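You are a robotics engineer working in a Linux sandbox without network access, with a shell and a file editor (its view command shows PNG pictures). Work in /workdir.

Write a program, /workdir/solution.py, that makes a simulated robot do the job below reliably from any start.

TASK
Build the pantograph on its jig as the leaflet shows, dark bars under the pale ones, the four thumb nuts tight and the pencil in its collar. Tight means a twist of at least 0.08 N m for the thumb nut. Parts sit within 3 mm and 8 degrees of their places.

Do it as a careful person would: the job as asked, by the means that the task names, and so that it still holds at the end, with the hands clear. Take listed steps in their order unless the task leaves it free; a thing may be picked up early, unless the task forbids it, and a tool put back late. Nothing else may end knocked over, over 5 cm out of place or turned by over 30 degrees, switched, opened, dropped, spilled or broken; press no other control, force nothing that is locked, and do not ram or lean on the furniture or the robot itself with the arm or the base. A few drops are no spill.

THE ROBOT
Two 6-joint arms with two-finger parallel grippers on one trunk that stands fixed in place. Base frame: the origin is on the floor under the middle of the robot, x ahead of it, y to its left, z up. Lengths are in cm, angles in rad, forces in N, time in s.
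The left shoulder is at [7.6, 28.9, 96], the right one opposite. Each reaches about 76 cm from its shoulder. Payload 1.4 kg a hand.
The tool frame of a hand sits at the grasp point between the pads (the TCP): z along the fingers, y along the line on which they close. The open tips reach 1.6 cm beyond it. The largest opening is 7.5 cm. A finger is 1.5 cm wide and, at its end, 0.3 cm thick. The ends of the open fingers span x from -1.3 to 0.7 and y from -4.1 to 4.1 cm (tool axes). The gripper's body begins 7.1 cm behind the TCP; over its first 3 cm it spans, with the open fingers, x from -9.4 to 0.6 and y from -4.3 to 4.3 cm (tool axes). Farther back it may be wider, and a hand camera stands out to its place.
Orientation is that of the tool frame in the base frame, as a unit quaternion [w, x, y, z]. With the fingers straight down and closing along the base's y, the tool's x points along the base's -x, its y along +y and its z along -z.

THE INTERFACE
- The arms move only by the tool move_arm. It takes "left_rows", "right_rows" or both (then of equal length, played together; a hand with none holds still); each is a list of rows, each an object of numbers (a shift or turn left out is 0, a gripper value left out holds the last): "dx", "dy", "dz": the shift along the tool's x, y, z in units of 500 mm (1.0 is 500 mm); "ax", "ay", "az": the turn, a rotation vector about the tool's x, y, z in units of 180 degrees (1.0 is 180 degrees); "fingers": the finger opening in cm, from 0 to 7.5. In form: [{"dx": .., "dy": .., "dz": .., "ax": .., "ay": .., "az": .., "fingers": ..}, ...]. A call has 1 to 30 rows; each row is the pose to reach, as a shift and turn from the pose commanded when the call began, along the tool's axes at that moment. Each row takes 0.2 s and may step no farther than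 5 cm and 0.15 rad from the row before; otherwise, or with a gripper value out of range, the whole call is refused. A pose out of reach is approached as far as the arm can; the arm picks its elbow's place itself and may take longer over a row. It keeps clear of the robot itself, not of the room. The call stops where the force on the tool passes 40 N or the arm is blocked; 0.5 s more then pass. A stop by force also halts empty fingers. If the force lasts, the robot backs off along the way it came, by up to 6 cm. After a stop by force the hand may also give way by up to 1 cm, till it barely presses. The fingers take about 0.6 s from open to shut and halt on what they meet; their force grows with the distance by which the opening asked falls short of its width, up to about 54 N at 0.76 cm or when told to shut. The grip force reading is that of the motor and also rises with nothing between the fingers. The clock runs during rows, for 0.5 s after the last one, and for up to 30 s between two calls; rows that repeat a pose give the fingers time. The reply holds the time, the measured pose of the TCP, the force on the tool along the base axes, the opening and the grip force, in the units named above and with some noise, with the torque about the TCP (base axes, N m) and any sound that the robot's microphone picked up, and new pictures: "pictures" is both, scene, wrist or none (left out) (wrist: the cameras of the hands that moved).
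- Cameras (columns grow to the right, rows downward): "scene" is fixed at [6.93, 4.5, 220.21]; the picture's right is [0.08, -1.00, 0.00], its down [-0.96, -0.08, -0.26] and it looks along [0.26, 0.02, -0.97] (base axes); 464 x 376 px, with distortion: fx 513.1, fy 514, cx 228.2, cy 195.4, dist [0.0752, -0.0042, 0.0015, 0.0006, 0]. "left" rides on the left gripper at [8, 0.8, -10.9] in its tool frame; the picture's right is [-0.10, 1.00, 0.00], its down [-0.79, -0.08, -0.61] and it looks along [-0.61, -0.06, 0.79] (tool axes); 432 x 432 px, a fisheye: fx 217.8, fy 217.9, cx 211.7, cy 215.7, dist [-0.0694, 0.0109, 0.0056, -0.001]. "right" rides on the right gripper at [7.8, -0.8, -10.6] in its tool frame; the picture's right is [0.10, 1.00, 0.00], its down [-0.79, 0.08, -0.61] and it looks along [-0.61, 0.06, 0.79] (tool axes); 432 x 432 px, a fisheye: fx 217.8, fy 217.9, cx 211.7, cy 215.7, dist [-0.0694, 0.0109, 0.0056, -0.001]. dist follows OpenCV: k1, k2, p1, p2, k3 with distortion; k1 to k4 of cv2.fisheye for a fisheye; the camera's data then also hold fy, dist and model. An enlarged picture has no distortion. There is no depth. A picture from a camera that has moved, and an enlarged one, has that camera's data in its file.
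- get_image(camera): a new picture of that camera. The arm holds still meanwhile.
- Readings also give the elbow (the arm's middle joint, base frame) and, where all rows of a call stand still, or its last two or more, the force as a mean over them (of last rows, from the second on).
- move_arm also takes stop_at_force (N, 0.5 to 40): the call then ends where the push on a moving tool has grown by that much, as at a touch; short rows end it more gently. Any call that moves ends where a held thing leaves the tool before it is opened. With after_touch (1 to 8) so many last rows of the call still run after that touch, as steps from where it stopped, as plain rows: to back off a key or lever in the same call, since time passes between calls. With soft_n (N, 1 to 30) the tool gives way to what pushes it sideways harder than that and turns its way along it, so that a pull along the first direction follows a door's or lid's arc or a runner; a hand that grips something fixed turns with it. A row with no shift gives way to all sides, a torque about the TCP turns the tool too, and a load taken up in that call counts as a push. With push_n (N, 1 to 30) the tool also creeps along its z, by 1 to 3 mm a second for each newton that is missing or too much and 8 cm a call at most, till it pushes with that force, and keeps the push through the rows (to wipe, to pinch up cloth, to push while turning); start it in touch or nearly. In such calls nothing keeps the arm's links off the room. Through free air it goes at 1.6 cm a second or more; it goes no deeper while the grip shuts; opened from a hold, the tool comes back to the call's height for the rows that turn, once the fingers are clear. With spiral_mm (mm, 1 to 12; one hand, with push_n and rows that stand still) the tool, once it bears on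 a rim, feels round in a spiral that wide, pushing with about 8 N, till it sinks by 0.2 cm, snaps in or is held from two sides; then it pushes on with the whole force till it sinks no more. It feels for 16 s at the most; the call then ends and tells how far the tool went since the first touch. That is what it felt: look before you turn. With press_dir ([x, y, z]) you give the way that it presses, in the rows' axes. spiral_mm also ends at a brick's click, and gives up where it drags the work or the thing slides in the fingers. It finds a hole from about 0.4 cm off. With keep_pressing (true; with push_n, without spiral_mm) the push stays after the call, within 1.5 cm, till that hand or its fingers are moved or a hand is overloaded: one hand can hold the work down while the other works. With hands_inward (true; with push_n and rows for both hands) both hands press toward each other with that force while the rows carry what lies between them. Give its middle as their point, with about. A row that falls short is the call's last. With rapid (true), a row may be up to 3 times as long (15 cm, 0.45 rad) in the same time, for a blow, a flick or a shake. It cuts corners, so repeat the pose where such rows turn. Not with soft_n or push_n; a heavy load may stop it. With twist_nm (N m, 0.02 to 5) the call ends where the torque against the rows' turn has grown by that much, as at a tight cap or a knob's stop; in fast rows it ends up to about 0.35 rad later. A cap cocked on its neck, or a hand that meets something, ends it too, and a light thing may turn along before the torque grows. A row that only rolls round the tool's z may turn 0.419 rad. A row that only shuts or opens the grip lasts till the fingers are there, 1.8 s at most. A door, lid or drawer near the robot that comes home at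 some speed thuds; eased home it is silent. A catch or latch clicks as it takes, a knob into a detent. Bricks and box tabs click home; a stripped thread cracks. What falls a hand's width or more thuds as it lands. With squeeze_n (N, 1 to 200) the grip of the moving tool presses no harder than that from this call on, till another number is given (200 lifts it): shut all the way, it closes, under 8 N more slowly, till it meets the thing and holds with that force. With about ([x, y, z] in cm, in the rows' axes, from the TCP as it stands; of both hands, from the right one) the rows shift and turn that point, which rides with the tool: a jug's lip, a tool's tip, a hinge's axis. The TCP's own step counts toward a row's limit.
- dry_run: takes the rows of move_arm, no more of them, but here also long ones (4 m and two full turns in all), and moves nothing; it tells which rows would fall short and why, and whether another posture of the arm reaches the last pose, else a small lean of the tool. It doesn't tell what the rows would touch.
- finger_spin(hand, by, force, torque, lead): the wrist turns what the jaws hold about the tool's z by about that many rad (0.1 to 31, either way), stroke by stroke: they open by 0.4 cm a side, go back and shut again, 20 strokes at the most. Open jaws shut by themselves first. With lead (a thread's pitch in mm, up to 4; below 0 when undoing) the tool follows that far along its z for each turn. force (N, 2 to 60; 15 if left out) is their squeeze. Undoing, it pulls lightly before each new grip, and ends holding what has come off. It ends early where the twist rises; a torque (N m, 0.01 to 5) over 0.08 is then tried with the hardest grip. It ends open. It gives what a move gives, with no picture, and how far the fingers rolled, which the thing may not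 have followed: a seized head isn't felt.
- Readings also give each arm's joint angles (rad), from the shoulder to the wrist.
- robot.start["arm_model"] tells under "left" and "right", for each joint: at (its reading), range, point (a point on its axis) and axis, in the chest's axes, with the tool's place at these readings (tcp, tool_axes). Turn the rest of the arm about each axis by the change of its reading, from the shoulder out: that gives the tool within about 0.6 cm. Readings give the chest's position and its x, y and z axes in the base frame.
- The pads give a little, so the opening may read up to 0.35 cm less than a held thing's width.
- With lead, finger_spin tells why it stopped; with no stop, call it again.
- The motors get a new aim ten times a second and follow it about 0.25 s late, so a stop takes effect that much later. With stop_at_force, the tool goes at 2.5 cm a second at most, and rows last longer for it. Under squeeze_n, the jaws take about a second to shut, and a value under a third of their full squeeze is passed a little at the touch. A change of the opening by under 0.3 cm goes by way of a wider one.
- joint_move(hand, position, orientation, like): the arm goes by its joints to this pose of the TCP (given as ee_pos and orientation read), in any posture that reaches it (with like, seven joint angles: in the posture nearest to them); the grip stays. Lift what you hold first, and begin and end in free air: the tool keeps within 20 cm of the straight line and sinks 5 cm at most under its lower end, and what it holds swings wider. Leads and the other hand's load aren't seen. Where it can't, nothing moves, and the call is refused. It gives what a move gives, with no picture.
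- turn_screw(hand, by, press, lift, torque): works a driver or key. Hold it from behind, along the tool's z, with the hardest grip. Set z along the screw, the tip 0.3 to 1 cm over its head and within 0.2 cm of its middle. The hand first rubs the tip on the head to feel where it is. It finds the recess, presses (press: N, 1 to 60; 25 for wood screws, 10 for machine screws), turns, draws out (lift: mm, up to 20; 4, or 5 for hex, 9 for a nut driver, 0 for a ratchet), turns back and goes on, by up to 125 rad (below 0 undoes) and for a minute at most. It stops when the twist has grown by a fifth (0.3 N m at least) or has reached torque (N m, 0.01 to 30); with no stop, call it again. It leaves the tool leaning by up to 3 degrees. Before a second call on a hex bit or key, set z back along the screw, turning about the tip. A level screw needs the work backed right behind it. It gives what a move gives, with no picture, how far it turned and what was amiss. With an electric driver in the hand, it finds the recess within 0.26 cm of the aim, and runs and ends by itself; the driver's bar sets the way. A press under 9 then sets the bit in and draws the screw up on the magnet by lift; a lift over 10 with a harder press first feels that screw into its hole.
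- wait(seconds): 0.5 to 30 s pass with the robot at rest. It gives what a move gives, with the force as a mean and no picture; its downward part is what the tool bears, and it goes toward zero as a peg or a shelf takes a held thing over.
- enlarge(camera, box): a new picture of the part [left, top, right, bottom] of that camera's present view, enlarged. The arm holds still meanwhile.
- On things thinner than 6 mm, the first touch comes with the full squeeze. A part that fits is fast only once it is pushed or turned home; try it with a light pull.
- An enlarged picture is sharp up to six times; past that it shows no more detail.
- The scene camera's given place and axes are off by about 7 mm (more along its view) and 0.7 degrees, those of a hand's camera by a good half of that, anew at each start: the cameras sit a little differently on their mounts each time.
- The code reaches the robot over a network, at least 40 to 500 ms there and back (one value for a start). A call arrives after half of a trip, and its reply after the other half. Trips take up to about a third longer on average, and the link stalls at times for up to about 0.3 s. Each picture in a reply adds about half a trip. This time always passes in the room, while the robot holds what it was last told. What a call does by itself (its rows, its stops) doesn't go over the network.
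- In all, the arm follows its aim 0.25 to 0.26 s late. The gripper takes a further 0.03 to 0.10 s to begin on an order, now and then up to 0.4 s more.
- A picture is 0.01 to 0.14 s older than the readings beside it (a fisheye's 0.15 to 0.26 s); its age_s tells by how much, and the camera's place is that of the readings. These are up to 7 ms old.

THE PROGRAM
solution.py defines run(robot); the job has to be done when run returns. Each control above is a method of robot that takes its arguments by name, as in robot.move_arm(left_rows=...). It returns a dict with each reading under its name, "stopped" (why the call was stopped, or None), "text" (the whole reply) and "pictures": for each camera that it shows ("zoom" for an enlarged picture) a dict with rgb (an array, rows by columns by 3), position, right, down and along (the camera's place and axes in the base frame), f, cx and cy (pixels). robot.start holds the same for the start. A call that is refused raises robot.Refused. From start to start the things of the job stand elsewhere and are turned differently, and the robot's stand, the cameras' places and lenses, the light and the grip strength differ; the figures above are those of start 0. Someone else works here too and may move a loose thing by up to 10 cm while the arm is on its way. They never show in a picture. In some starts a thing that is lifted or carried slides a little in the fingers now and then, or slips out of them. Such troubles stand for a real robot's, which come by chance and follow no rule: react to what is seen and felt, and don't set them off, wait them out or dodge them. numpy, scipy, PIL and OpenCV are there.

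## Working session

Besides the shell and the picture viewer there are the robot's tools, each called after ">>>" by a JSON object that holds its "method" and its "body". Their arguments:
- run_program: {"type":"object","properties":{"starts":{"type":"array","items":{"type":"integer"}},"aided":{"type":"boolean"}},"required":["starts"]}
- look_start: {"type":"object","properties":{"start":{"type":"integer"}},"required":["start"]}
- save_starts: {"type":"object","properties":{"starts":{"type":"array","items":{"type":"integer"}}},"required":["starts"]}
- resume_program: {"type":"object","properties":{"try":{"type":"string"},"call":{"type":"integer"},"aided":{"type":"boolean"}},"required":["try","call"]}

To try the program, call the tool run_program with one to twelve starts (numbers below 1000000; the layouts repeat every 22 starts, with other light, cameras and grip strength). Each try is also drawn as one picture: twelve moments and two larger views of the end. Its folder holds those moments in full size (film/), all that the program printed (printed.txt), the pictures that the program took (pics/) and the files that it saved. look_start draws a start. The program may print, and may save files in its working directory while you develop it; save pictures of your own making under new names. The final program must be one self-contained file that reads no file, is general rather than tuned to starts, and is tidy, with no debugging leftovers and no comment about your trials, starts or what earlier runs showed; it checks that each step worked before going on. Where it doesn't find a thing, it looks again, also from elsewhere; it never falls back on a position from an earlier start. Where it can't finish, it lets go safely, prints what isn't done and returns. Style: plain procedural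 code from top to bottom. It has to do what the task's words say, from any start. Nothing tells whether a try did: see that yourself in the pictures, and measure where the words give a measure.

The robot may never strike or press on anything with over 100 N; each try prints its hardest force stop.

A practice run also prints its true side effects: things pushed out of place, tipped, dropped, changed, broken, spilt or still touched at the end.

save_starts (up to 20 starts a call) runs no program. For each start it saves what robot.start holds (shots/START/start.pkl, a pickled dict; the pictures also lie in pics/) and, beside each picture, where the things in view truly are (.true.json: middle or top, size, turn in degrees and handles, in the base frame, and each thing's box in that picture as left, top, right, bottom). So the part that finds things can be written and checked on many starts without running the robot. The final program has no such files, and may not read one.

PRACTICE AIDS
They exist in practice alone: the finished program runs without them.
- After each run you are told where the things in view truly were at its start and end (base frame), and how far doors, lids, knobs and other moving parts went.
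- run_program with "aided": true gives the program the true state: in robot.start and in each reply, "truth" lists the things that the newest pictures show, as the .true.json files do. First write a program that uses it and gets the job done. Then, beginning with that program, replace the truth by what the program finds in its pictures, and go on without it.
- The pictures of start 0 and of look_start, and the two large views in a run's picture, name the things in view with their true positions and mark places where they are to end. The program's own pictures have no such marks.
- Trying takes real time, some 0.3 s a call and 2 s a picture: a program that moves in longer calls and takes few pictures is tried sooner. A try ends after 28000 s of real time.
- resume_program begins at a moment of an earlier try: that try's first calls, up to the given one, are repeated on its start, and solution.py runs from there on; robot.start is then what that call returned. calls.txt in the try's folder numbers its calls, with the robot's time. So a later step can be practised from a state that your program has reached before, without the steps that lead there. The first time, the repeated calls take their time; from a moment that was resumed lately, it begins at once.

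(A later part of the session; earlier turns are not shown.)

```bash
cd /workdir && cat src/60_plan.py
```

```text
# ---------------------------------------------------------------- planning

PLATE = (18.0, 48.0)    # how far ahead and aside the gripper must keep from the plate that the arms stand on
TILTS = np.radians([0, 8, 16, 22, 28, 33, 38, 42, 46, -15])


def relief(without, margin, farthest=0.0):
    """The heights of all that stands about, widened by a margin; the leaflet is a slope behind the work."""
    bodies = [apply(where(name), body["corners"]) for name, thing in things.items()
              if thing["kind"] in SHAPES and name not in without and thing["carrier"] not in arms
              for body in SHAPES[thing["kind"]]["solids"]]
    heights = np.full(CELLS, TABLE, np.float32)
    for corners in sorted(bodies, key=lambda corners: corners[:, 2].max()):
        paint(heights, corners, corners[:, 2].max())
    foot = max(where("jig")[0, 3] + 15 if "jig" in things else 0, farthest + 1.5)
    return np.maximum(cv2.dilate(heights, disc(margin)), TABLE + 2.5 * (PLACES[..., 0] - foot))


@functools.cache
def hand_points(opening):
    """Points on the fingers, and a little outside the gripper's body and its camera."""
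    points = [(x, side * (opening / 2 + y), z) for side in (-1, 1) for z in np.arange(1.55, -6.5, -0.5)
              for x in np.linspace(0.55 + 0.1 * (1.55 - z), -0.75 - 1.15 * (1.55 - z), int(7 - 2 * z))
              for y in (0, 0.25 + 0.3 * (1.55 - z))]
    points += box(np.arange(-10, 1.6, 0.7), np.arange(-5.25, 5.3, 0.7), [-5.8])
    points += box(np.arange(1.5, 7, 0.7), np.arange(-2.1, 2.2, 0.7), [-9.5])
    points += box(np.arange(7, 10.6, 0.7), np.arange(-2.1, 2.2, 0.7), [-9.8, -13])
    points = np.array(points + box([-12, -4], [-4, 4], [-14, -22]))
    return points[points[:, 0] + points[:, 2] < np.where(points[:, 2] < -9, -0.6, 9)]


def headroom(points, heights):
    return (points[:, 2] - heights[map_cells(points)]).min()


def pinch(tip, yaw, tilt):
    """The tool's pose with the fingertips at a place, leaning back by tilt from straight down."""
    x = -0.1 + 0.65 * np.clip(tilt / 0.7, -1, 1)
    lowest = ((0.55 if tilt > 0 else -0.75) - x) * np.sin(tilt)
    return upright(np.add(tip, [0, 0, lowest]), yaw) @ pose(rotation([0, np.pi - tilt, 0])) @ shift(-x, 0, -1.6)


def backed(hand, T, height, back=None):
    """A pose raised, and drawn a little toward the arm's base."""
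    away = T[:2, 3] - arms[hand]["base"][:2, 3]
    back = height * np.clip((norm(away) - 35) / 80, 0, 0.3) if back is None else back
    return shift(*(-back * unit(away)), height) @ T


def turns_of(kind):
    """The turns that leave a part looking the same."""
    count = {"post": 4, "nut": 24, "pencil": 24, "long pale bar": 1}.get(kind, 2)
    return [upright((0, 0, 0), 2 * np.pi * k / count) for k in range(count)]


def grips_of(kind, rests):
    """Poses of the tool in a part's frame, for a part that is upright or rests in one of these ways."""
    if kind in BARS:
        places = (0, -2.5, 2.5) if "short" in kind else (-8.4, -5.6, -2.8, 2.8, 5.6, 8.4)
        yaws = (0, np.pi) if kind == "long pale bar" else (0,)
        return [pinch((x, 0, 0.06), yaw, tilt) for x in places for yaw in yaws for tilt in TILTS]
    height = {"post": 1.25, "nut": 0.35, "pencil": 6.0}[kind]
    grips = [pinch((0, 0, height), 0, tilt) for tilt in TILTS]
    grips += [upright((0, 0, 0), yaw) @ pinch((-0.35 * (kind == "nut"), 0, height), 0, tilt)
              for yaw in np.radians([0, 5, 10] if kind == "nut" else [0]) for tilt in np.radians([49, 51, 53, 54.5, 58])]
    if kind == "post":
        grips += [pinch((0, 0, BLOCK + 0.25), yaw, tilt)
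                  for yaw in np.radians([22, 45, 68]) for tilt in np.radians([0, 22, 38, 44, 51, 57, 62])]
    if kind == "pencil":
        grips.append(pinch((0, 0, height), 0, np.radians(65)))
    place = {"post": (0.5, 0, 0.3), "nut": (0, 0, 0.25), "pencil": (1.7, 0, 0.06)}[kind]
    return grips + [inv(rest) @ pinch(place, yaw, tilt) for rest in rests if rest[2, 2] < 0.9
                    for yaw in (0, np.pi) for tilt in np.radians([-40, -32, 0, 20, 35, 50])]


def by_stud(kind, grip):
    return kind == "post" and grip[2, 3] > BLOCK + 1.3


def stance_cost(hand, T, opening, maps):
    """How awkward a pose of the tool is; endless if it is out of reach or the hand would hit something."""
    if T[2, 2] > -0.4 or norm(T[:2, 3] - arms[hand]["base"][:2, 3]) > 76:
        return np.inf
    q = joints_for(hand, T)
    if leeway(q) < -0.05:
        return np.inf
    spare = min(leeway(q), leeway(joints_for(hand, backed(hand, T, 8))))
    points = apply(T, hand_points(opening))
    room = headroom(points, maps[0])
    on_robot = (points[:, 0] + 0.4 * np.maximum(hand_points(opening)[:, 0], 0) < PLATE[0]) & (abs(points[:, 1]) < PLATE[1])
    if spare < -0.05 or room < -0.6 or (on_robot & (points[:, 2] < arms[hand]["base"][2, 3])).any():
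        return np.inf
    return (1.5 * lean(T) ** 2 + 0.4 * q[5] ** 2 + 1.5 * (q[4] - np.pi / 2) ** 2 + 20 * max(0.3 - spare, 0) ** 2
            + 1.5 * (headroom(points, maps[1]) < -0.05) + 15 * (spare < 0) + (25 - 60 * room) * (room < -0.05))


def surroundings(name, T):
    return [relief([name], margin, apply(T, shape_of(name)["edges"][:, :3])[:, 0].max()) for margin in (0.25, 1.0)]


def best_stance(hand, kind, T, grip, maps):
    """The cost of holding a part in a pose with a grip, and the turn of the part that suits best."""
    return min(((stance_cost(hand, T @ turn @ grip, WIDTHS[kind] + 1.4, maps), turn) for turn in turns_of(kind)),
               key=lambda option: option[0])


def stances(kind, grips, T, maps):
    """For each hand and grip, the cost of holding a part in a pose, and the turn of the part that suits best."""
    costs, turns = zip(*[best_stance(hand, kind, T, grip, maps) for hand in HANDS for grip in grips])
    return np.array(costs), turns


def resting_places(name, rests):
    """Yields poses in which a part can be laid on the bare table or board, the handiest for both arms first."""
    kind, heights = things[name]["kind"], relief([name], 1.5)
    votes, views = cell["table"]
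    bare = cv2.erode((votes > 0.5 * views + 0.1).astype(np.uint8), disc(1.0)) > 0
    outline = SHAPES[kind]["edges"][::5, :3]
    sockets = apply(where("jig"), [[*POINTS[socket], 0] for socket in SOCKETS])
    options = [(np.hypot(max(x, 30) - 6, abs(y) + 30) + 0.1 * abs(x - 30) + 6 * abs(np.cos(yaw)) * (kind in BARS), x, y, yaw, k)
               for x in range(24, 60) for y in range(-36, 37, 2) for k, rest in enumerate(rests)
               for yaw in np.radians(range(0, 360 // len(turns_of(kind)), 15) if abs(rest[2, 2]) > 0.9 else range(0, 360, 30))]
    taken = []
    for _, x, y, yaw, k in sorted(options):
        points = apply(upright((x, y, 0), yaw) @ rests[k], outline)
        under, board = map_cells(points), on_board(points, 1.5).all()
        clear = norm(sockets[:, None, :2] - points[:, :2], axis=2).min() > 2.5 if board else bare[under].all()
        if clear and heights[under].max() < TABLE + BOARD * board + 0.15:
            key = np.array([x, y, 8 * yaw, 9 * k])
            if all(norm(key - earlier) >= np.clip(len(taken) / 6, 3, 9) for earlier in taken):
                taken.append(key)
                yield upright((x, y, TABLE + BOARD * board), yaw) @ rests[k]


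def plan_move(name, goal):
    """The hand and grip to take a part with, and where to set it down for another grip if that serves better."""
    kind, start = things[name]["kind"], where(name)
    rests = [rest for rest in RESTS[kind] if rest[2, 2] > start[2, 2] - 0.4]
    grips = grips_of(kind, rests)
    options = list(itertools.product(HANDS, range(len(grips))))
    extra = np.array([0.02 * grips[k][0, 3] ** 2 + 3 * by_stud(kind, grips[k]) + 1.5 * cell["used"][name, hand, k]
                      for hand, k in options])
    at_start, turns = stances(kind, grips, start, surroundings(name, start))
    at_goal = stances(kind, grips, goal, surroundings(name, goal))[0]
    at_goal += [6 * lean(grips[k]) ** 2 + 8 * by_stud(kind, grips[k]) for _, k in options]
    places, maps = resting_places(name, rests), surroundings(name, pose())
    stops, between, onward = [None], np.zeros((0, len(options))), at_goal[None]
    for enough in (4, 15, 15, 30, 30, 30) if np.isfinite(at_start.min()) and np.isfinite(at_goal.min()) else ():
        if (at_start + extra + onward).min() < enough:
            break
        for T in itertools.islice(places, 14 * len(rests)):
            stops.append(T)
            between = np.vstack([between, stances(kind, grips, T, maps)[0]])
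        for _ in range(4):
            from_stop = 2 + (between + extra + onward.min(0)).min(1)
            onward = np.vstack([at_goal, between + from_stop[:, None]])
    costs = at_start + extra + onward
    stop, option = np.unravel_index(costs.argmin(), costs.shape)
    hand, k = options[option]
    return dict(cost=costs.min(), name=name, hand=hand, grip=turns[option] @ grips[k], stop=stops[stop],
                key=(name, hand, k), hemmed_in=at_start.min() > 45)


def plan_drag(name):
    """The hand, its pose on top of a lying part (in that part's frame) and the way that leads into the open."""
    T, body = where(name), shape_of(name)["solids"][0]
    maps, outline = surroundings(name, T), apply(T, body["corners"])
    expect(np.ptp(outline[:, 2]) < 2.3 or T[2, 2] < 0.99, name + " can't be reached")
    room = GRID * cv2.distanceTransform(np.uint8(maps[0] < outline[:, 2].min() + 0.8), cv2.DIST_L2, 3)
    far = np.min([norm(PLACES - arm["base"][:2, 3], axis=2) for arm in arms.values()], 0)
    worth = np.sqrt(np.minimum(room, 4)) - 0.05 * abs(far - 40)
    ways = sorted(circle(4.5, 0), key=lambda way: -sum(worth[map_cells(outline + k * way)].mean() for k in (0.3, 0.6, 1)))
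    options = []
    for (rank, way), hand, aside in itertools.product(enumerate(ways[:5]), HANDS, (0, 0.2, 0.35)):
        tip = np.r_[(outline.mean(0) + aside * WIDTHS[things[name]["kind"]] * unit(way))[:2], outline[:, 2].max()]
        bearing = np.arctan2(*(tip - arms[hand]["base"][:3, 3])[1::-1])
        for yaw, tilt, roll in np.radians(box(range(-90, 91, 30), (20, 35, 48, 54, 60, 64), (-90, 0, 90))):
            tool = pinch(tip, bearing + yaw, tilt) @ upright((0, 0, 0), roll)
            ends = apply(tool, box((-0.75, 0.55), (-0.25, 0.25), [1.55]))
            tool[:3, 3] += tip - ends[ends[:, 2] < ends[:, 2].min() + 0.05].mean(0)
            cost = sum(stance_cost(hand, shift(*(k * way)) @ tool, 0, maps) for k in (0, 1))
            options.append((cost + rank + 100 * aside ** 2, hand, inv(T) @ tool, way))
    cost, *plan = min(options, key=lambda option: option[0])
    expect(cost < 50, name + " can't be reached")
    return plan


def travel(hand, T, fingers=None):
    """Takes the tool to a pose in free air, no higher over the things between than is safe."""
    arm, start = arms[hand], where(hand)
    points = hand_points(4.0)
    if arm["holds"]:
        points = np.r_[points, apply(where(arm["holds"], hand), shape_of(arm["holds"])["edges"][::3, :3])]
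    heights = relief([], 2.0, max(apply(U, points[points[:, 2] > 0])[:, 0].max() for U in (start, T)) + 1)
    routes = []
    for rise, back in itertools.product((0, 2, 4, 7, 10, 14), (0, 2, 6, 12)):
        top = max(start[2, 3], T[2, 3]) + rise
        vias = [backed(hand, U, top - U[2, 3], back * (norm(U[:2, 3] - arm["base"][:2, 3]) > 30 + back)) for U in (start, T)]
        a, b = (joints_for(hand, via) for via in vias)
        swing = list(np.linspace(a, b, 2 + int(abs(b - a).max() / 0.08)))
        room = min(headroom(apply(tool_at(hand, q, np.zeros(6)), points), heights) for q in swing)
        cost = rise + 0.5 * back + 100 * max(1.5 - room, 0) + 1e4 * max(-min(leeway(a), leeway(b)), 0)
        routes.append((cost, vias, swing))
    _, vias, swing = min(routes, key=lambda route: route[0])
    path = [arm["joints"]]
    for q in straight(hand, start, vias[0], 3) + swing[1:-1] + straight(hand, vias[1], vias[1], 3) + straight(hand, vias[1], T, 3):
        if abs(q - path[-1]).max() > 0.01:
            path.append(q)
    follow(hand, path + [joints_for(hand, T)] * (len(path) == 1), fingers)


def parking(hand):
    """A pose up and out to a hand's own side."""
    side = 1 if hand == "left" else -1
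    return pinch(arms[hand]["base"][:3, 3] + [18, 10 * side, -2], 0.4 * side, 0)


def park(hand):
    if norm(difference(parking(hand), where(hand))[:3]) > 4:
        travel(hand, parking(hand))


def other(hand):
    return HANDS[1 - HANDS.index(hand)]
```

```bash
cd /workdir && cat src/70_work.py src/90_run.py
```

```text
# ---------------------------------------------------------------- picking and placing

def grips_well(hand, width):
    return -min(0.45, 0.6 * width) < arms[hand]["opening"] - width < 0.15


def keep_in_sight(hand, name):
    if not look_at(hand, name):
        forget(name)
        raise Mishap(name + " isn't where it was")


def pick(hand, name, grip, cost):
    kind = things[name]["kind"]
    park(other(hand))
    travel(hand, backed(hand, where(name) @ grip, 8), WIDTHS[kind] + 1.5)
    look_round(hand)
    keep_in_sight(hand, name)
    expect(kind not in BARS or check_ends(hand, name), name + " lies otherwise than it seemed")
    expect(stance_cost(hand, where(name) @ grip, WIDTHS[kind] + 1.4, surroundings(name, where(name))) < cost + 45,
           name + " can't be taken this way")
    glide(hand, raised(where(name) @ grip, {"post": 3.6, "pencil": 3.0}.get(kind, 2.2)))
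    keep_in_sight(hand, name)
    glide(hand, raised(where(name) @ grip, 0.1), step=0.7)
    look_at(hand, name)
    home_in(hand, where(name) @ grip, (0, 0, 1.2), (0.18, 0.18, 0.12, 2, 2, 3), tries=4)
    shut(hand, 200)
    expect(grips_well(hand, 0.6 if by_stud(kind, grip) else WIDTHS[kind]), name + " isn't in the fingers")
    hand_over(name, hand, at_pads(name, hand, spread(0.07, 0.3, 0.04, 3, 0.7, 5)))
    tell(name, hand, inv(grip), at_pads(name, hand, spread(9, 0.06, 9, 0.7, 90, 1)))
    arms[hand].update(holds=name, tries=0)
    glide(hand, raised(where(hand), 5 if kind == "pencil" else 3), step=1.0, touching=True)
    expect(arms[hand]["opening"] > 0.25, name + " has slipped out")
    look_at(hand, name)


def withdraw(hand):
    glide(hand, raised(where(hand), 2), backed(hand, where(hand), 5))
    aim_anew(hand)
    look_round(hand)


def let_go(hand):
    release(hand, WIDTHS[things[arms[hand]["holds"]]["kind"]] + 1.4)
    arms[hand]["holds"] = None


def lay_down(hand, place=None):
    """Sets down what a hand holds at a place or, if that doesn't suit, wherever there is room."""
    name = arms[hand]["holds"]
    kind, maps = things[name]["kind"], surroundings(name, pose())
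    for T in itertools.chain([] if place is None else [place], itertools.islice(resting_places(name, RESTS[kind][:2]), 150)):
        cost, turn = best_stance(hand, kind, T, where(hand, name), maps)
        if cost < (np.inf if T is place else 15):
            break
    else:
        raise Mishap("no room to set down " + name)
    T = T @ turn
    travel(hand, backed(hand, T @ where(hand, name), 4))
    look_round(hand)
    look_at(hand, name)
    glide(hand, raised(T @ where(hand, name), 1.0))
    glide(hand, raised(T @ where(hand, name), -0.3), step=0.4, touching=True)
    hand_over(name, None, along_axes(T, spread(0.1, 0.1, 0.2, 3, 3, 2)))
    tell(name, None, T, along_axes(T, spread(9, 9, 0.02, 0.2, 0.2, 90)))
    let_go(hand)
    withdraw(hand)
    keep_in_sight(hand, name)


def drag(name):
    """Slides a part that can't be gripped where it lies into the open, with the shut fingertips on top of it."""
    hand, touch, way = plan_drag(name)
    park(other(hand))
    travel(hand, backed(hand, where(name) @ touch, 6), 3)
    look_round(hand)
    keep_in_sight(hand, name)
    glide(hand, raised(where(name) @ touch, 2))
    keep_in_sight(hand, name)
    T = where(name) @ touch
    glide(hand, raised(T, 0.5), step=0.3, fingers=0)
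    home_in(hand, raised(T, 0.5), (0, 0, 1.2), (0.18, 0.18, 0.2, 3, 3, 5), tries=3)
    lower_by_shoulder(hand, where(hand)[2, 3] - T[2, 3] + 0.7)
    glide(hand, raised(where(hand), -0.3), shift(*way) @ raised(where(hand), -0.3), step=0.4, touching=True)
    withdraw(hand)


# ---------------------------------------------------------------- mounting

def seat_of(kind, points):
    """A part's place on the jig; for a nut, where it rests on its thread."""
    a, b = POINTS[points[0]], POINTS[points[-1]]
    heights = {"post": SOCKET_FLOOR, "nut": NUT_LOOSE, "pencil": BOARD}
    height = heights.get(kind, SOCKET_FLOOR + BLOCK + BAR * ("pale" in kind))
    return upright([*(a + b) / 2, height], np.arctan2(*(b - a)[::-1]))


def off_seat(name, points):
    """How far, at the most, a part is beside and above its seat."""
    kind = things[name]["kind"]
    holes = np.array([[(k - (len(points) - 1) / 2) * PITCH, 0, 0] for k in range(len(points))])
    T, seat = where(name, "jig"), seat_of(kind, points)
    off = apply(T, holes * np.sign(T[:3, 0] @ seat[:3, 0])) - apply(seat, holes)
    return norm(off[:, :2], axis=1).max(), off[:, 2].max()


def studs_under(kind, points):
    return [] if kind == "post" else [cell["mounted"]["post", (point,)] for point in points if point in SOCKETS]


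def entry(kind, points, seat):
    """The pose of a part where it just begins to go into its seat (a pose on the jig), or over its studs."""
    T = where("jig") @ seat
    if kind == "post":
        return raised(T, BOARD - SOCKET_FLOOR - 0.03)
    if kind == "pencil":
        return pose(T[:3, :3], apply(where("long pale bar"), (PITCH, 0, 1.5)))
    tops = np.array([apply(where(post), (0, 0, STUD)) for post in studs_under(kind, points)])
    places = apply(where("jig"), [[*POINTS[point], 0] for point in points if point in SOCKETS])
    a, b = tops[-1] - tops[0], places[-1] - places[0]
    turn = np.arctan2(np.cross(b, a)[2], a @ b)
    return upright(tops.mean(0), turn) @ shift(*-places.mean(0)[:2], -T[2, 3]) @ T


def insert(hand, name, points, seat):
    """Brings a held part into its seat; where it meets an edge, it is rocked, or lifted and set in anew."""
    kind, studs = things[name]["kind"], studs_under(things[name]["kind"], points)
    tolerance, above, stages, play = {
        "post": ((0.06, 0.06, 0.15, 1.5, 1.5, 2), 0.45, (0,), 0.3),
        "nut": ((0.06, 0.06, 0.15, 1.5, 1.5, 20), 0.35, (0,), 0.2),
        "pencil": ((0.1, 0.1, 0.2, 1, 1, 20), 0.9, (2.2, 0.6), 0.4)}.get(
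        kind, ((0.05, 0.05, 0.15, 1.0, 1.0, 0.45), 0.4, (1.0, 0), 0.4))
    middle = np.mean([POINTS[point] for point in points if point in SOCKETS or kind == "pencil"], 0)
    middle = apply(inv(seat), [*middle, seat[2, 3]])
    socket = points[0] if kind == "post" else None

    def goal(aside=(0, 0)):
        away = seat_place - arms[hand]["base"][:2, 3]
        return shift(*(aside[0] * unit(away) + aside[1] * unit(away)[::-1] * [-1, 1]), 0) @ entry(kind, points, seat) @ where(hand, name)

    def sinks(aside, height):
        depth = entry(kind, points, seat)[2, 3] - (where("jig") @ seat)[2, 3] - height
        glide(hand, raised(goal(aside), -depth - 0.35), step=0.3, touching=True)
        say('stage', height, np.round(off_seat(name, points), 2), state(hand))
        if off_seat(name, points)[1] > height + 0.7 * play:
            rock(hand)
        if height == stages[-1]:
            loosen("jig", 0.02 * stray("jig"))
            look_round(hand)
            if kind in BARS:
                look_at(hand, name)
        beside, over = off_seat(name, points)
        say('sunk', height, np.round([beside, over], 2), state(hand), truth_near(kind, where(name)[:3, 3]))
        return beside < 0.45 and over < height + play

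    seat_place = (where("jig") @ seat)[:2, 3]
    travel(hand, backed(hand, goal(), 3.5))
    for aside in ((0, 0), (-0.05, 0), (0.1, 0), (0, 0.1), (0, -0.1), (-0.15, 0)):
        loosen(name, 0.04 * stray(name))
        expect(look_round(hand, socket), "the jig isn't where it was")
        expect(look_at(hand, name), name + " has moved in the fingers")
        for post in studs:
            loosen(post, spread(0.02, 0.02, 0.01, 0.5, 0.5, 1))
            look_at(hand, post, strays=(0,))
        if kind == "pencil":
            observe(hand, "long pale bar", close_up(hand, entry(kind, points, seat)[:3, 3], 4), (0,))
        expect(leeway(joints_for(hand, goal())) > -0.08, "the seat is out of reach with this grip")
        glide(hand, raised(goal(aside), above + 1.0))
        glide(hand, raised(goal(aside), above + 0.1), step=0.5)
        look_round(hand, socket)
        if kind in BARS:
            look_at(hand, name)
        for _ in range(3):
            before = arms[hand]["aim"]
            home_in(hand, goal(aside), apply(where(name, hand), middle), tolerance, above, 5)
            if before is arms[hand]["aim"]:
                break
            look_round(hand)
        lower_by_shoulder(hand, apply(where(name), middle)[2] - entry(kind, points, seat)[2, 3] + 0.3)
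        say('lowered', aside, difference(where(name), entry(kind, points, seat)), state(hand))
        if all(sinks(aside, height) for height in stages):
            return
        glide(hand, raised(where(hand), goal()[2, 3] + above + 1.0 - where(hand)[2, 3]), backed(hand, goal(), 3.5),
              step=0.5, touching=True)
    raise Mishap(name + " doesn't go in")


def confirm(hand, step):
    """Checks, if need be from further places, that a mounted part sits in its seat; if not, it counts as loose."""
    name, seen = cell["mounted"][step], False
    place = (where("jig") @ seat_of(*step))[:2, 3]
    for offset in (None, (0, 0), (-6, 14), (-6, -14)):
        if offset:
            hand = overlook(place + offset)
            look_round(hand)
        if look_at(hand, name):
            seen = True
            beside, over = off_seat(name, step[1])
            say('confirm', name, np.round([beside, over], 2), truth_near(step[0], where(name)[:3, 3]))
            if beside < 0.45 and over < 0.4:
                return hand
    del cell["mounted"][step]
    if seen:
        hand_over(name, None, stray(name) / 4)
    else:
        forget(name)
    raise Mishap(name + " isn't in its seat")


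def forget_all_near(place):
    """Drops the loose parts round a place from the belief, the nearest last, so that they get a closer look."""
    loose = [(norm(where(name)[:3, 3] - place), name) for name, thing in things.items()
             if thing["kind"] in WIDTHS and thing["carrier"] is None]
    for distance, name in sorted(loose, reverse=True):
        if distance < 12:
            forget(name)


def mount(step):
    """Takes a part one move further toward its seat."""
    kind, points = step
    seat = seat_of(kind, points)
    hand = next((hand for hand in HANDS if arms[hand]["holds"]), None)
    if hand is None:
        def loose():
            return [name for name, thing in things.items() if thing["kind"] == kind and thing["carrier"] is None]

        search(where("jig")[:2, 3], loose)
        expect(loose(), f"no {kind} is to be seen")
        plans = [plan_move(name, where("jig") @ seat) for name in loose()]
        plan = min(plans, key=lambda plan: plan["cost"] - 20 * on_board(where(plan["name"])[:3, 3]))
        say('PLAN', step, plan['key'], round(plan['cost'], 1), 'tilt', np.degrees(lean(where(plan['name']) @ plan['grip'])).round(), plan['grip'][:3, 3], None if plan['stop'] is None else untwist(plan['stop']))
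        hand, name, hopeless = plan["hand"], plan["name"], np.isinf(plan["cost"])
        cell["used"].update([name, plan["key"]])
        dragged = plan["hemmed_in"] and cell["used"][name] > (1 if hopeless else 3) and attempt(drag, name)
        if dragged or hopeless:
            forget_all_near(where(name)[:3, 3])
            raise Mishap(name + " couldn't be gripped where it lay")
        pick(hand, name, plan["grip"], plan["cost"])
        if plan["stop"] is not None:
            return lay_down(hand, plan["stop"])
    name, place = arms[hand]["holds"], where("jig") @ seat
    park(other(hand))
    cost, turn = best_stance(hand, kind, place, where(hand, name), surroundings(name, place))
    arms[hand]["tries"] += 1
    if things[name]["kind"] != kind or not np.isfinite(cost) or (arms[hand]["tries"] > 2 and kind != "pencil"):
        return lay_down(hand)
    insert(hand, name, points, seat @ turn)
    let_go(hand)
    doubts = {"post": spread(0.04, 0.04, 0.01, 0.2, 0.2, 1.5), "nut": spread(0.06, 0.06, 0.05, 1, 1, 1),
              "pencil": spread(0.12, 0.12, 0.05, 1.5, 1.5, 1)}
    put(name, kind, "jig", seat @ turn, doubts.get(kind, spread(0.06, 0.06, 0.03, 0.5, 0.2, 0.3)))
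    cell["mounted"][step] = name
    withdraw(hand)
    confirm(hand, step)


# ---------------------------------------------------------------- the nuts

FIRM = 0.23      # N m: a reading of the twist that is well over 0.08 even with the joints' friction taken off
ASTRIDE = 5.0    # the opening of the fingers between two strokes


def stroke_plan(name, post):
    """The hand, its tilt and the first and last yaw of the best stroke that it can turn a nut by."""
    place = where(name)[:2, 3]
    maps = [relief([name, post], 0.5)] * 2
    strokes = []
    for hand, tilt in itertools.product(HANDS, TILTS):
        away = place - arms[hand]["base"][:2, 3]
        yaws = np.arctan2(away[1], away[0]) + np.radians(np.arange(120, -121, -4))
        poses = [pinch([*place, TABLE + NUT_TIGHT + 0.35], yaw, tilt) for yaw in yaws]
        clear = [stance_cost(hand, T, ASTRIDE, maps) < 15 for T in poses]
        for bend, worth in ((0.2, 1.0), (0.05, 0.55)):
            free = [leeway(joints_for(hand, T) - [0, 0, bend, 0, 0, 0]) > 0.03 for T in poses]
            for usable, run in itertools.groupby(zip(np.logical_and(clear, free), yaws), lambda pair: pair[0]):
                run = [yaw for _, yaw in run]
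                if usable and len(run) > 5:
                    strokes.append((worth * (run[0] - run[-1]) * (1 - 0.8 * abs(tilt)), hand, tilt, run[0], run[-1]))
    expect(strokes, name + " can't be turned where it is")
    return max(strokes)[1:]


def tighten(step):
    """Turns a nut stroke by stroke till it is down on the bar and resists, then tries it with twice the twist asked."""
    name = cell["mounted"][step]
    hand, tilt, first, last = stroke_plan(name, studs_under(*step)[0])
    say('strokes', hand, np.degrees([tilt, first, last]))

    def gap():
        return where(name, "jig")[2, 3] - NUT_TIGHT

    def at(yaw, height=0.0):
        return pinch([*where(name)[:2, 3], where("jig")[2, 3] + NUT_TIGHT + 0.55 + height], yaw, tilt)

    def approach():
        travel(hand, backed(hand, at(first), 4), ASTRIDE)
        expect(look_round(hand) and look_at(hand, name), name + " isn't to be seen on its post")
        glide(hand, at(first, 1.8), at(first, 0.1), step=0.8)
        look_round(hand)
        look_at(hand, name)

    def swing(start, end, pace, dip, **options):
        yaws = np.linspace(start, end, 2 + int(abs(end - start) / pace))
        poses = [at(yaw, -dip * min(abs(yaw - start), 1)) for yaw in yaws]
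        return follow(hand, [arms[hand]["joints"]] + through(hand, poses), rapid=True, **options)

    def turn(end, pace, squeeze, torque):
        """Grips, turns till a torque is reached, lets go and goes back. Tells how the stroke ended."""
        if norm(difference(at(first), where(hand))[:3]) > 1.5:
            approach()
        home_in(hand, at(first), (0, 0, 1.2), (0.25, 0.25, 0.2, 2.5, 2.5, 20), tries=3)
        shut(hand, squeeze)
        expect(grips_well(hand, WIDTHS["nut"]), name + " isn't between the fingers")
        reply = swing(first, end, min(pace, 0.22 / (1 + 1.2 * abs(tilt))), 0.15, touching=True, twist_nm=torque)
        held = grips_well(hand, WIDTHS["nut"])
        turned = (first - yaw_of(where(hand)[:, 1:]) + np.pi / 2 + 0.5) % (2 * np.pi) - 0.5
        say('turned', round(turned, 2), gap().round(2), difference(where(hand), at(first - turned))[:3].round(2), state(hand), reply[hand + '_ft_torque'], reply[hand + '_finger_force'], truth_near('nut', where(name)[:3, 3]))
        release(hand, ASTRIDE)
        drop = np.clip(gap(), 0, THREAD * max(turned, 0) / (2 * np.pi))
        hand_over(name, "jig", spread(0.015, 0.015, drop / 2, 0.3, 0.3, 0), raised(where(name), -drop))
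        loosen("jig", 0.005 * stray("jig"))
        if held and not reply["stopped"] and reply[hand + "_ft_torque"][2] < FIRM:
            swing(first - turned, first, 0.36 / (1 + 3 * abs(tilt)), 0)
            return "free"
        withdraw(hand)
        return "firm" if held and "torque" in (reply["stopped"] or "torque") else "slipped"

    park(other(hand))
    for stroke in range(int(55 / (first - last)) + 3):
        if stroke % 4 == 3:
            look_round(hand)
            look_at(hand, name)
        ending = turn(last, 0.22, 22, 0.2) if gap() > 0.3 else turn(last, 0.14, 38, 0.11)
        tight = ending != "free" and gap() < 0.25 and any(turn(max(first - 0.6, last), 0.11, 45, 0.16) == "firm" for _ in range(3))
        if tight:
            break
    else:
        withdraw(hand)
    confirm(hand, step)
    expect(tight and gap() < 0.3, name + " isn't tight yet")
    cell["tight"].add(name)


# ---------------------------------------------------------------- the job

def calibrate(hand):
    """Looks at the fingers and the jig from three places, which tells the errors of an arm and its camera."""
    park(other(hand))
    away = where("jig")[:2, 3] - arms[hand]["base"][:2, 3]
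    for reach, height, yaw, opening in ((-14, 18, 0, 6.0), (-8, 14, 0.7, 3.0), (-12, 13, -0.7, 4.5)):
        place = arms[hand]["base"][:2, 3] + unit(away) * np.clip(norm(away) + reach, 24, 56 + reach)
        travel(hand, pinch([*place, TABLE + height], np.arctan2(away[1], away[0]) + yaw, 0.2), opening)
        observe(hand, hand, close_up(hand, apply(where(hand), (0, 0, -1)), 2.5 + opening / 2), (0,))
        expect(look_round(hand) or look_at(hand, "jig") or yaw, "the jig isn't where it was")


def survey():
    for hand in HANDS:
        aim_anew(hand)
        glide(hand, parking(hand), step=4)
    find_jig(np.array([48.0, 0.0]))
    for hand in HANDS:
        calibrate(hand)
    search(where("jig")[:2, 3], lambda: not missing())


def clear_hands():
    """Sees what the hands still hold, and lifts them out of the work."""
    for hand, arm in arms.items():
        low = where(hand)[2, 3] < TABLE + 12
        if arm["holds"]:
            shut(hand, 200)
            if arm["opening"] < 0.25:
                forget(arm["holds"])
                arm["holds"] = None
        elif low:
            release(hand, min(arm["opening"] + 1.4, max(arm["opening"], 3.8)))
        if low:
            glide(hand, raised(where(hand), 3), backed(hand, where(hand), 7), touching=True)
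        aim_anew(hand)


def take_stock():
    """Checks from above where the jig is and that the uppermost parts on it are in place; seeks what was lost."""
    hand = overlook(where("jig")[:2, 3])
    if not look_at(hand, "jig"):
        hand = find_jig(where("jig")[:2, 3])
    for k, step in enumerate(STEPS):
        if step in cell["mounted"] and not any(set(step[1]) & set(later[1]) for later in STEPS[k + 1:] if later in cell["mounted"]):
            hand = confirm(hand, step)
    if "last seen" in cell:
        search(cell.pop("last seen"), lambda: not missing())


def undone():
    return [step for step in STEPS if step not in cell["mounted"]
            or (step[0] == "nut" and cell["mounted"][step] not in cell["tight"])]


def attempt(action, *arguments):
    """Does something and tells whether it worked."""
    try:
        action(*arguments)
    except (Mishap, cell["robot"].Refused) as trouble:
        print("Trouble:", str(trouble).split(";")[0])
        say("TROUBLE", trouble)
        return False
    return True


def build():
    tries = dict.fromkeys(STEPS, 0)
    while undone() and tries[undone()[0]] < 12:
        step = undone()[0]
        tries[step] += 1
        if not attempt(tighten if step in cell["mounted"] else mount, step) or not undone():
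            any(attempt(clear_hands) and attempt(take_stock) for _ in range(4))


def run(robot):
    begin(robot)
    if any(attempt(survey) for _ in range(3)):
        build()
    for hand, arm in arms.items():
        if arm["holds"] and not attempt(lay_down, hand):
            attempt(clear_hands)
        attempt(park, hand)
    for kind, points in undone():
        print("Not done:", kind, "at", " and ".join(points))
```

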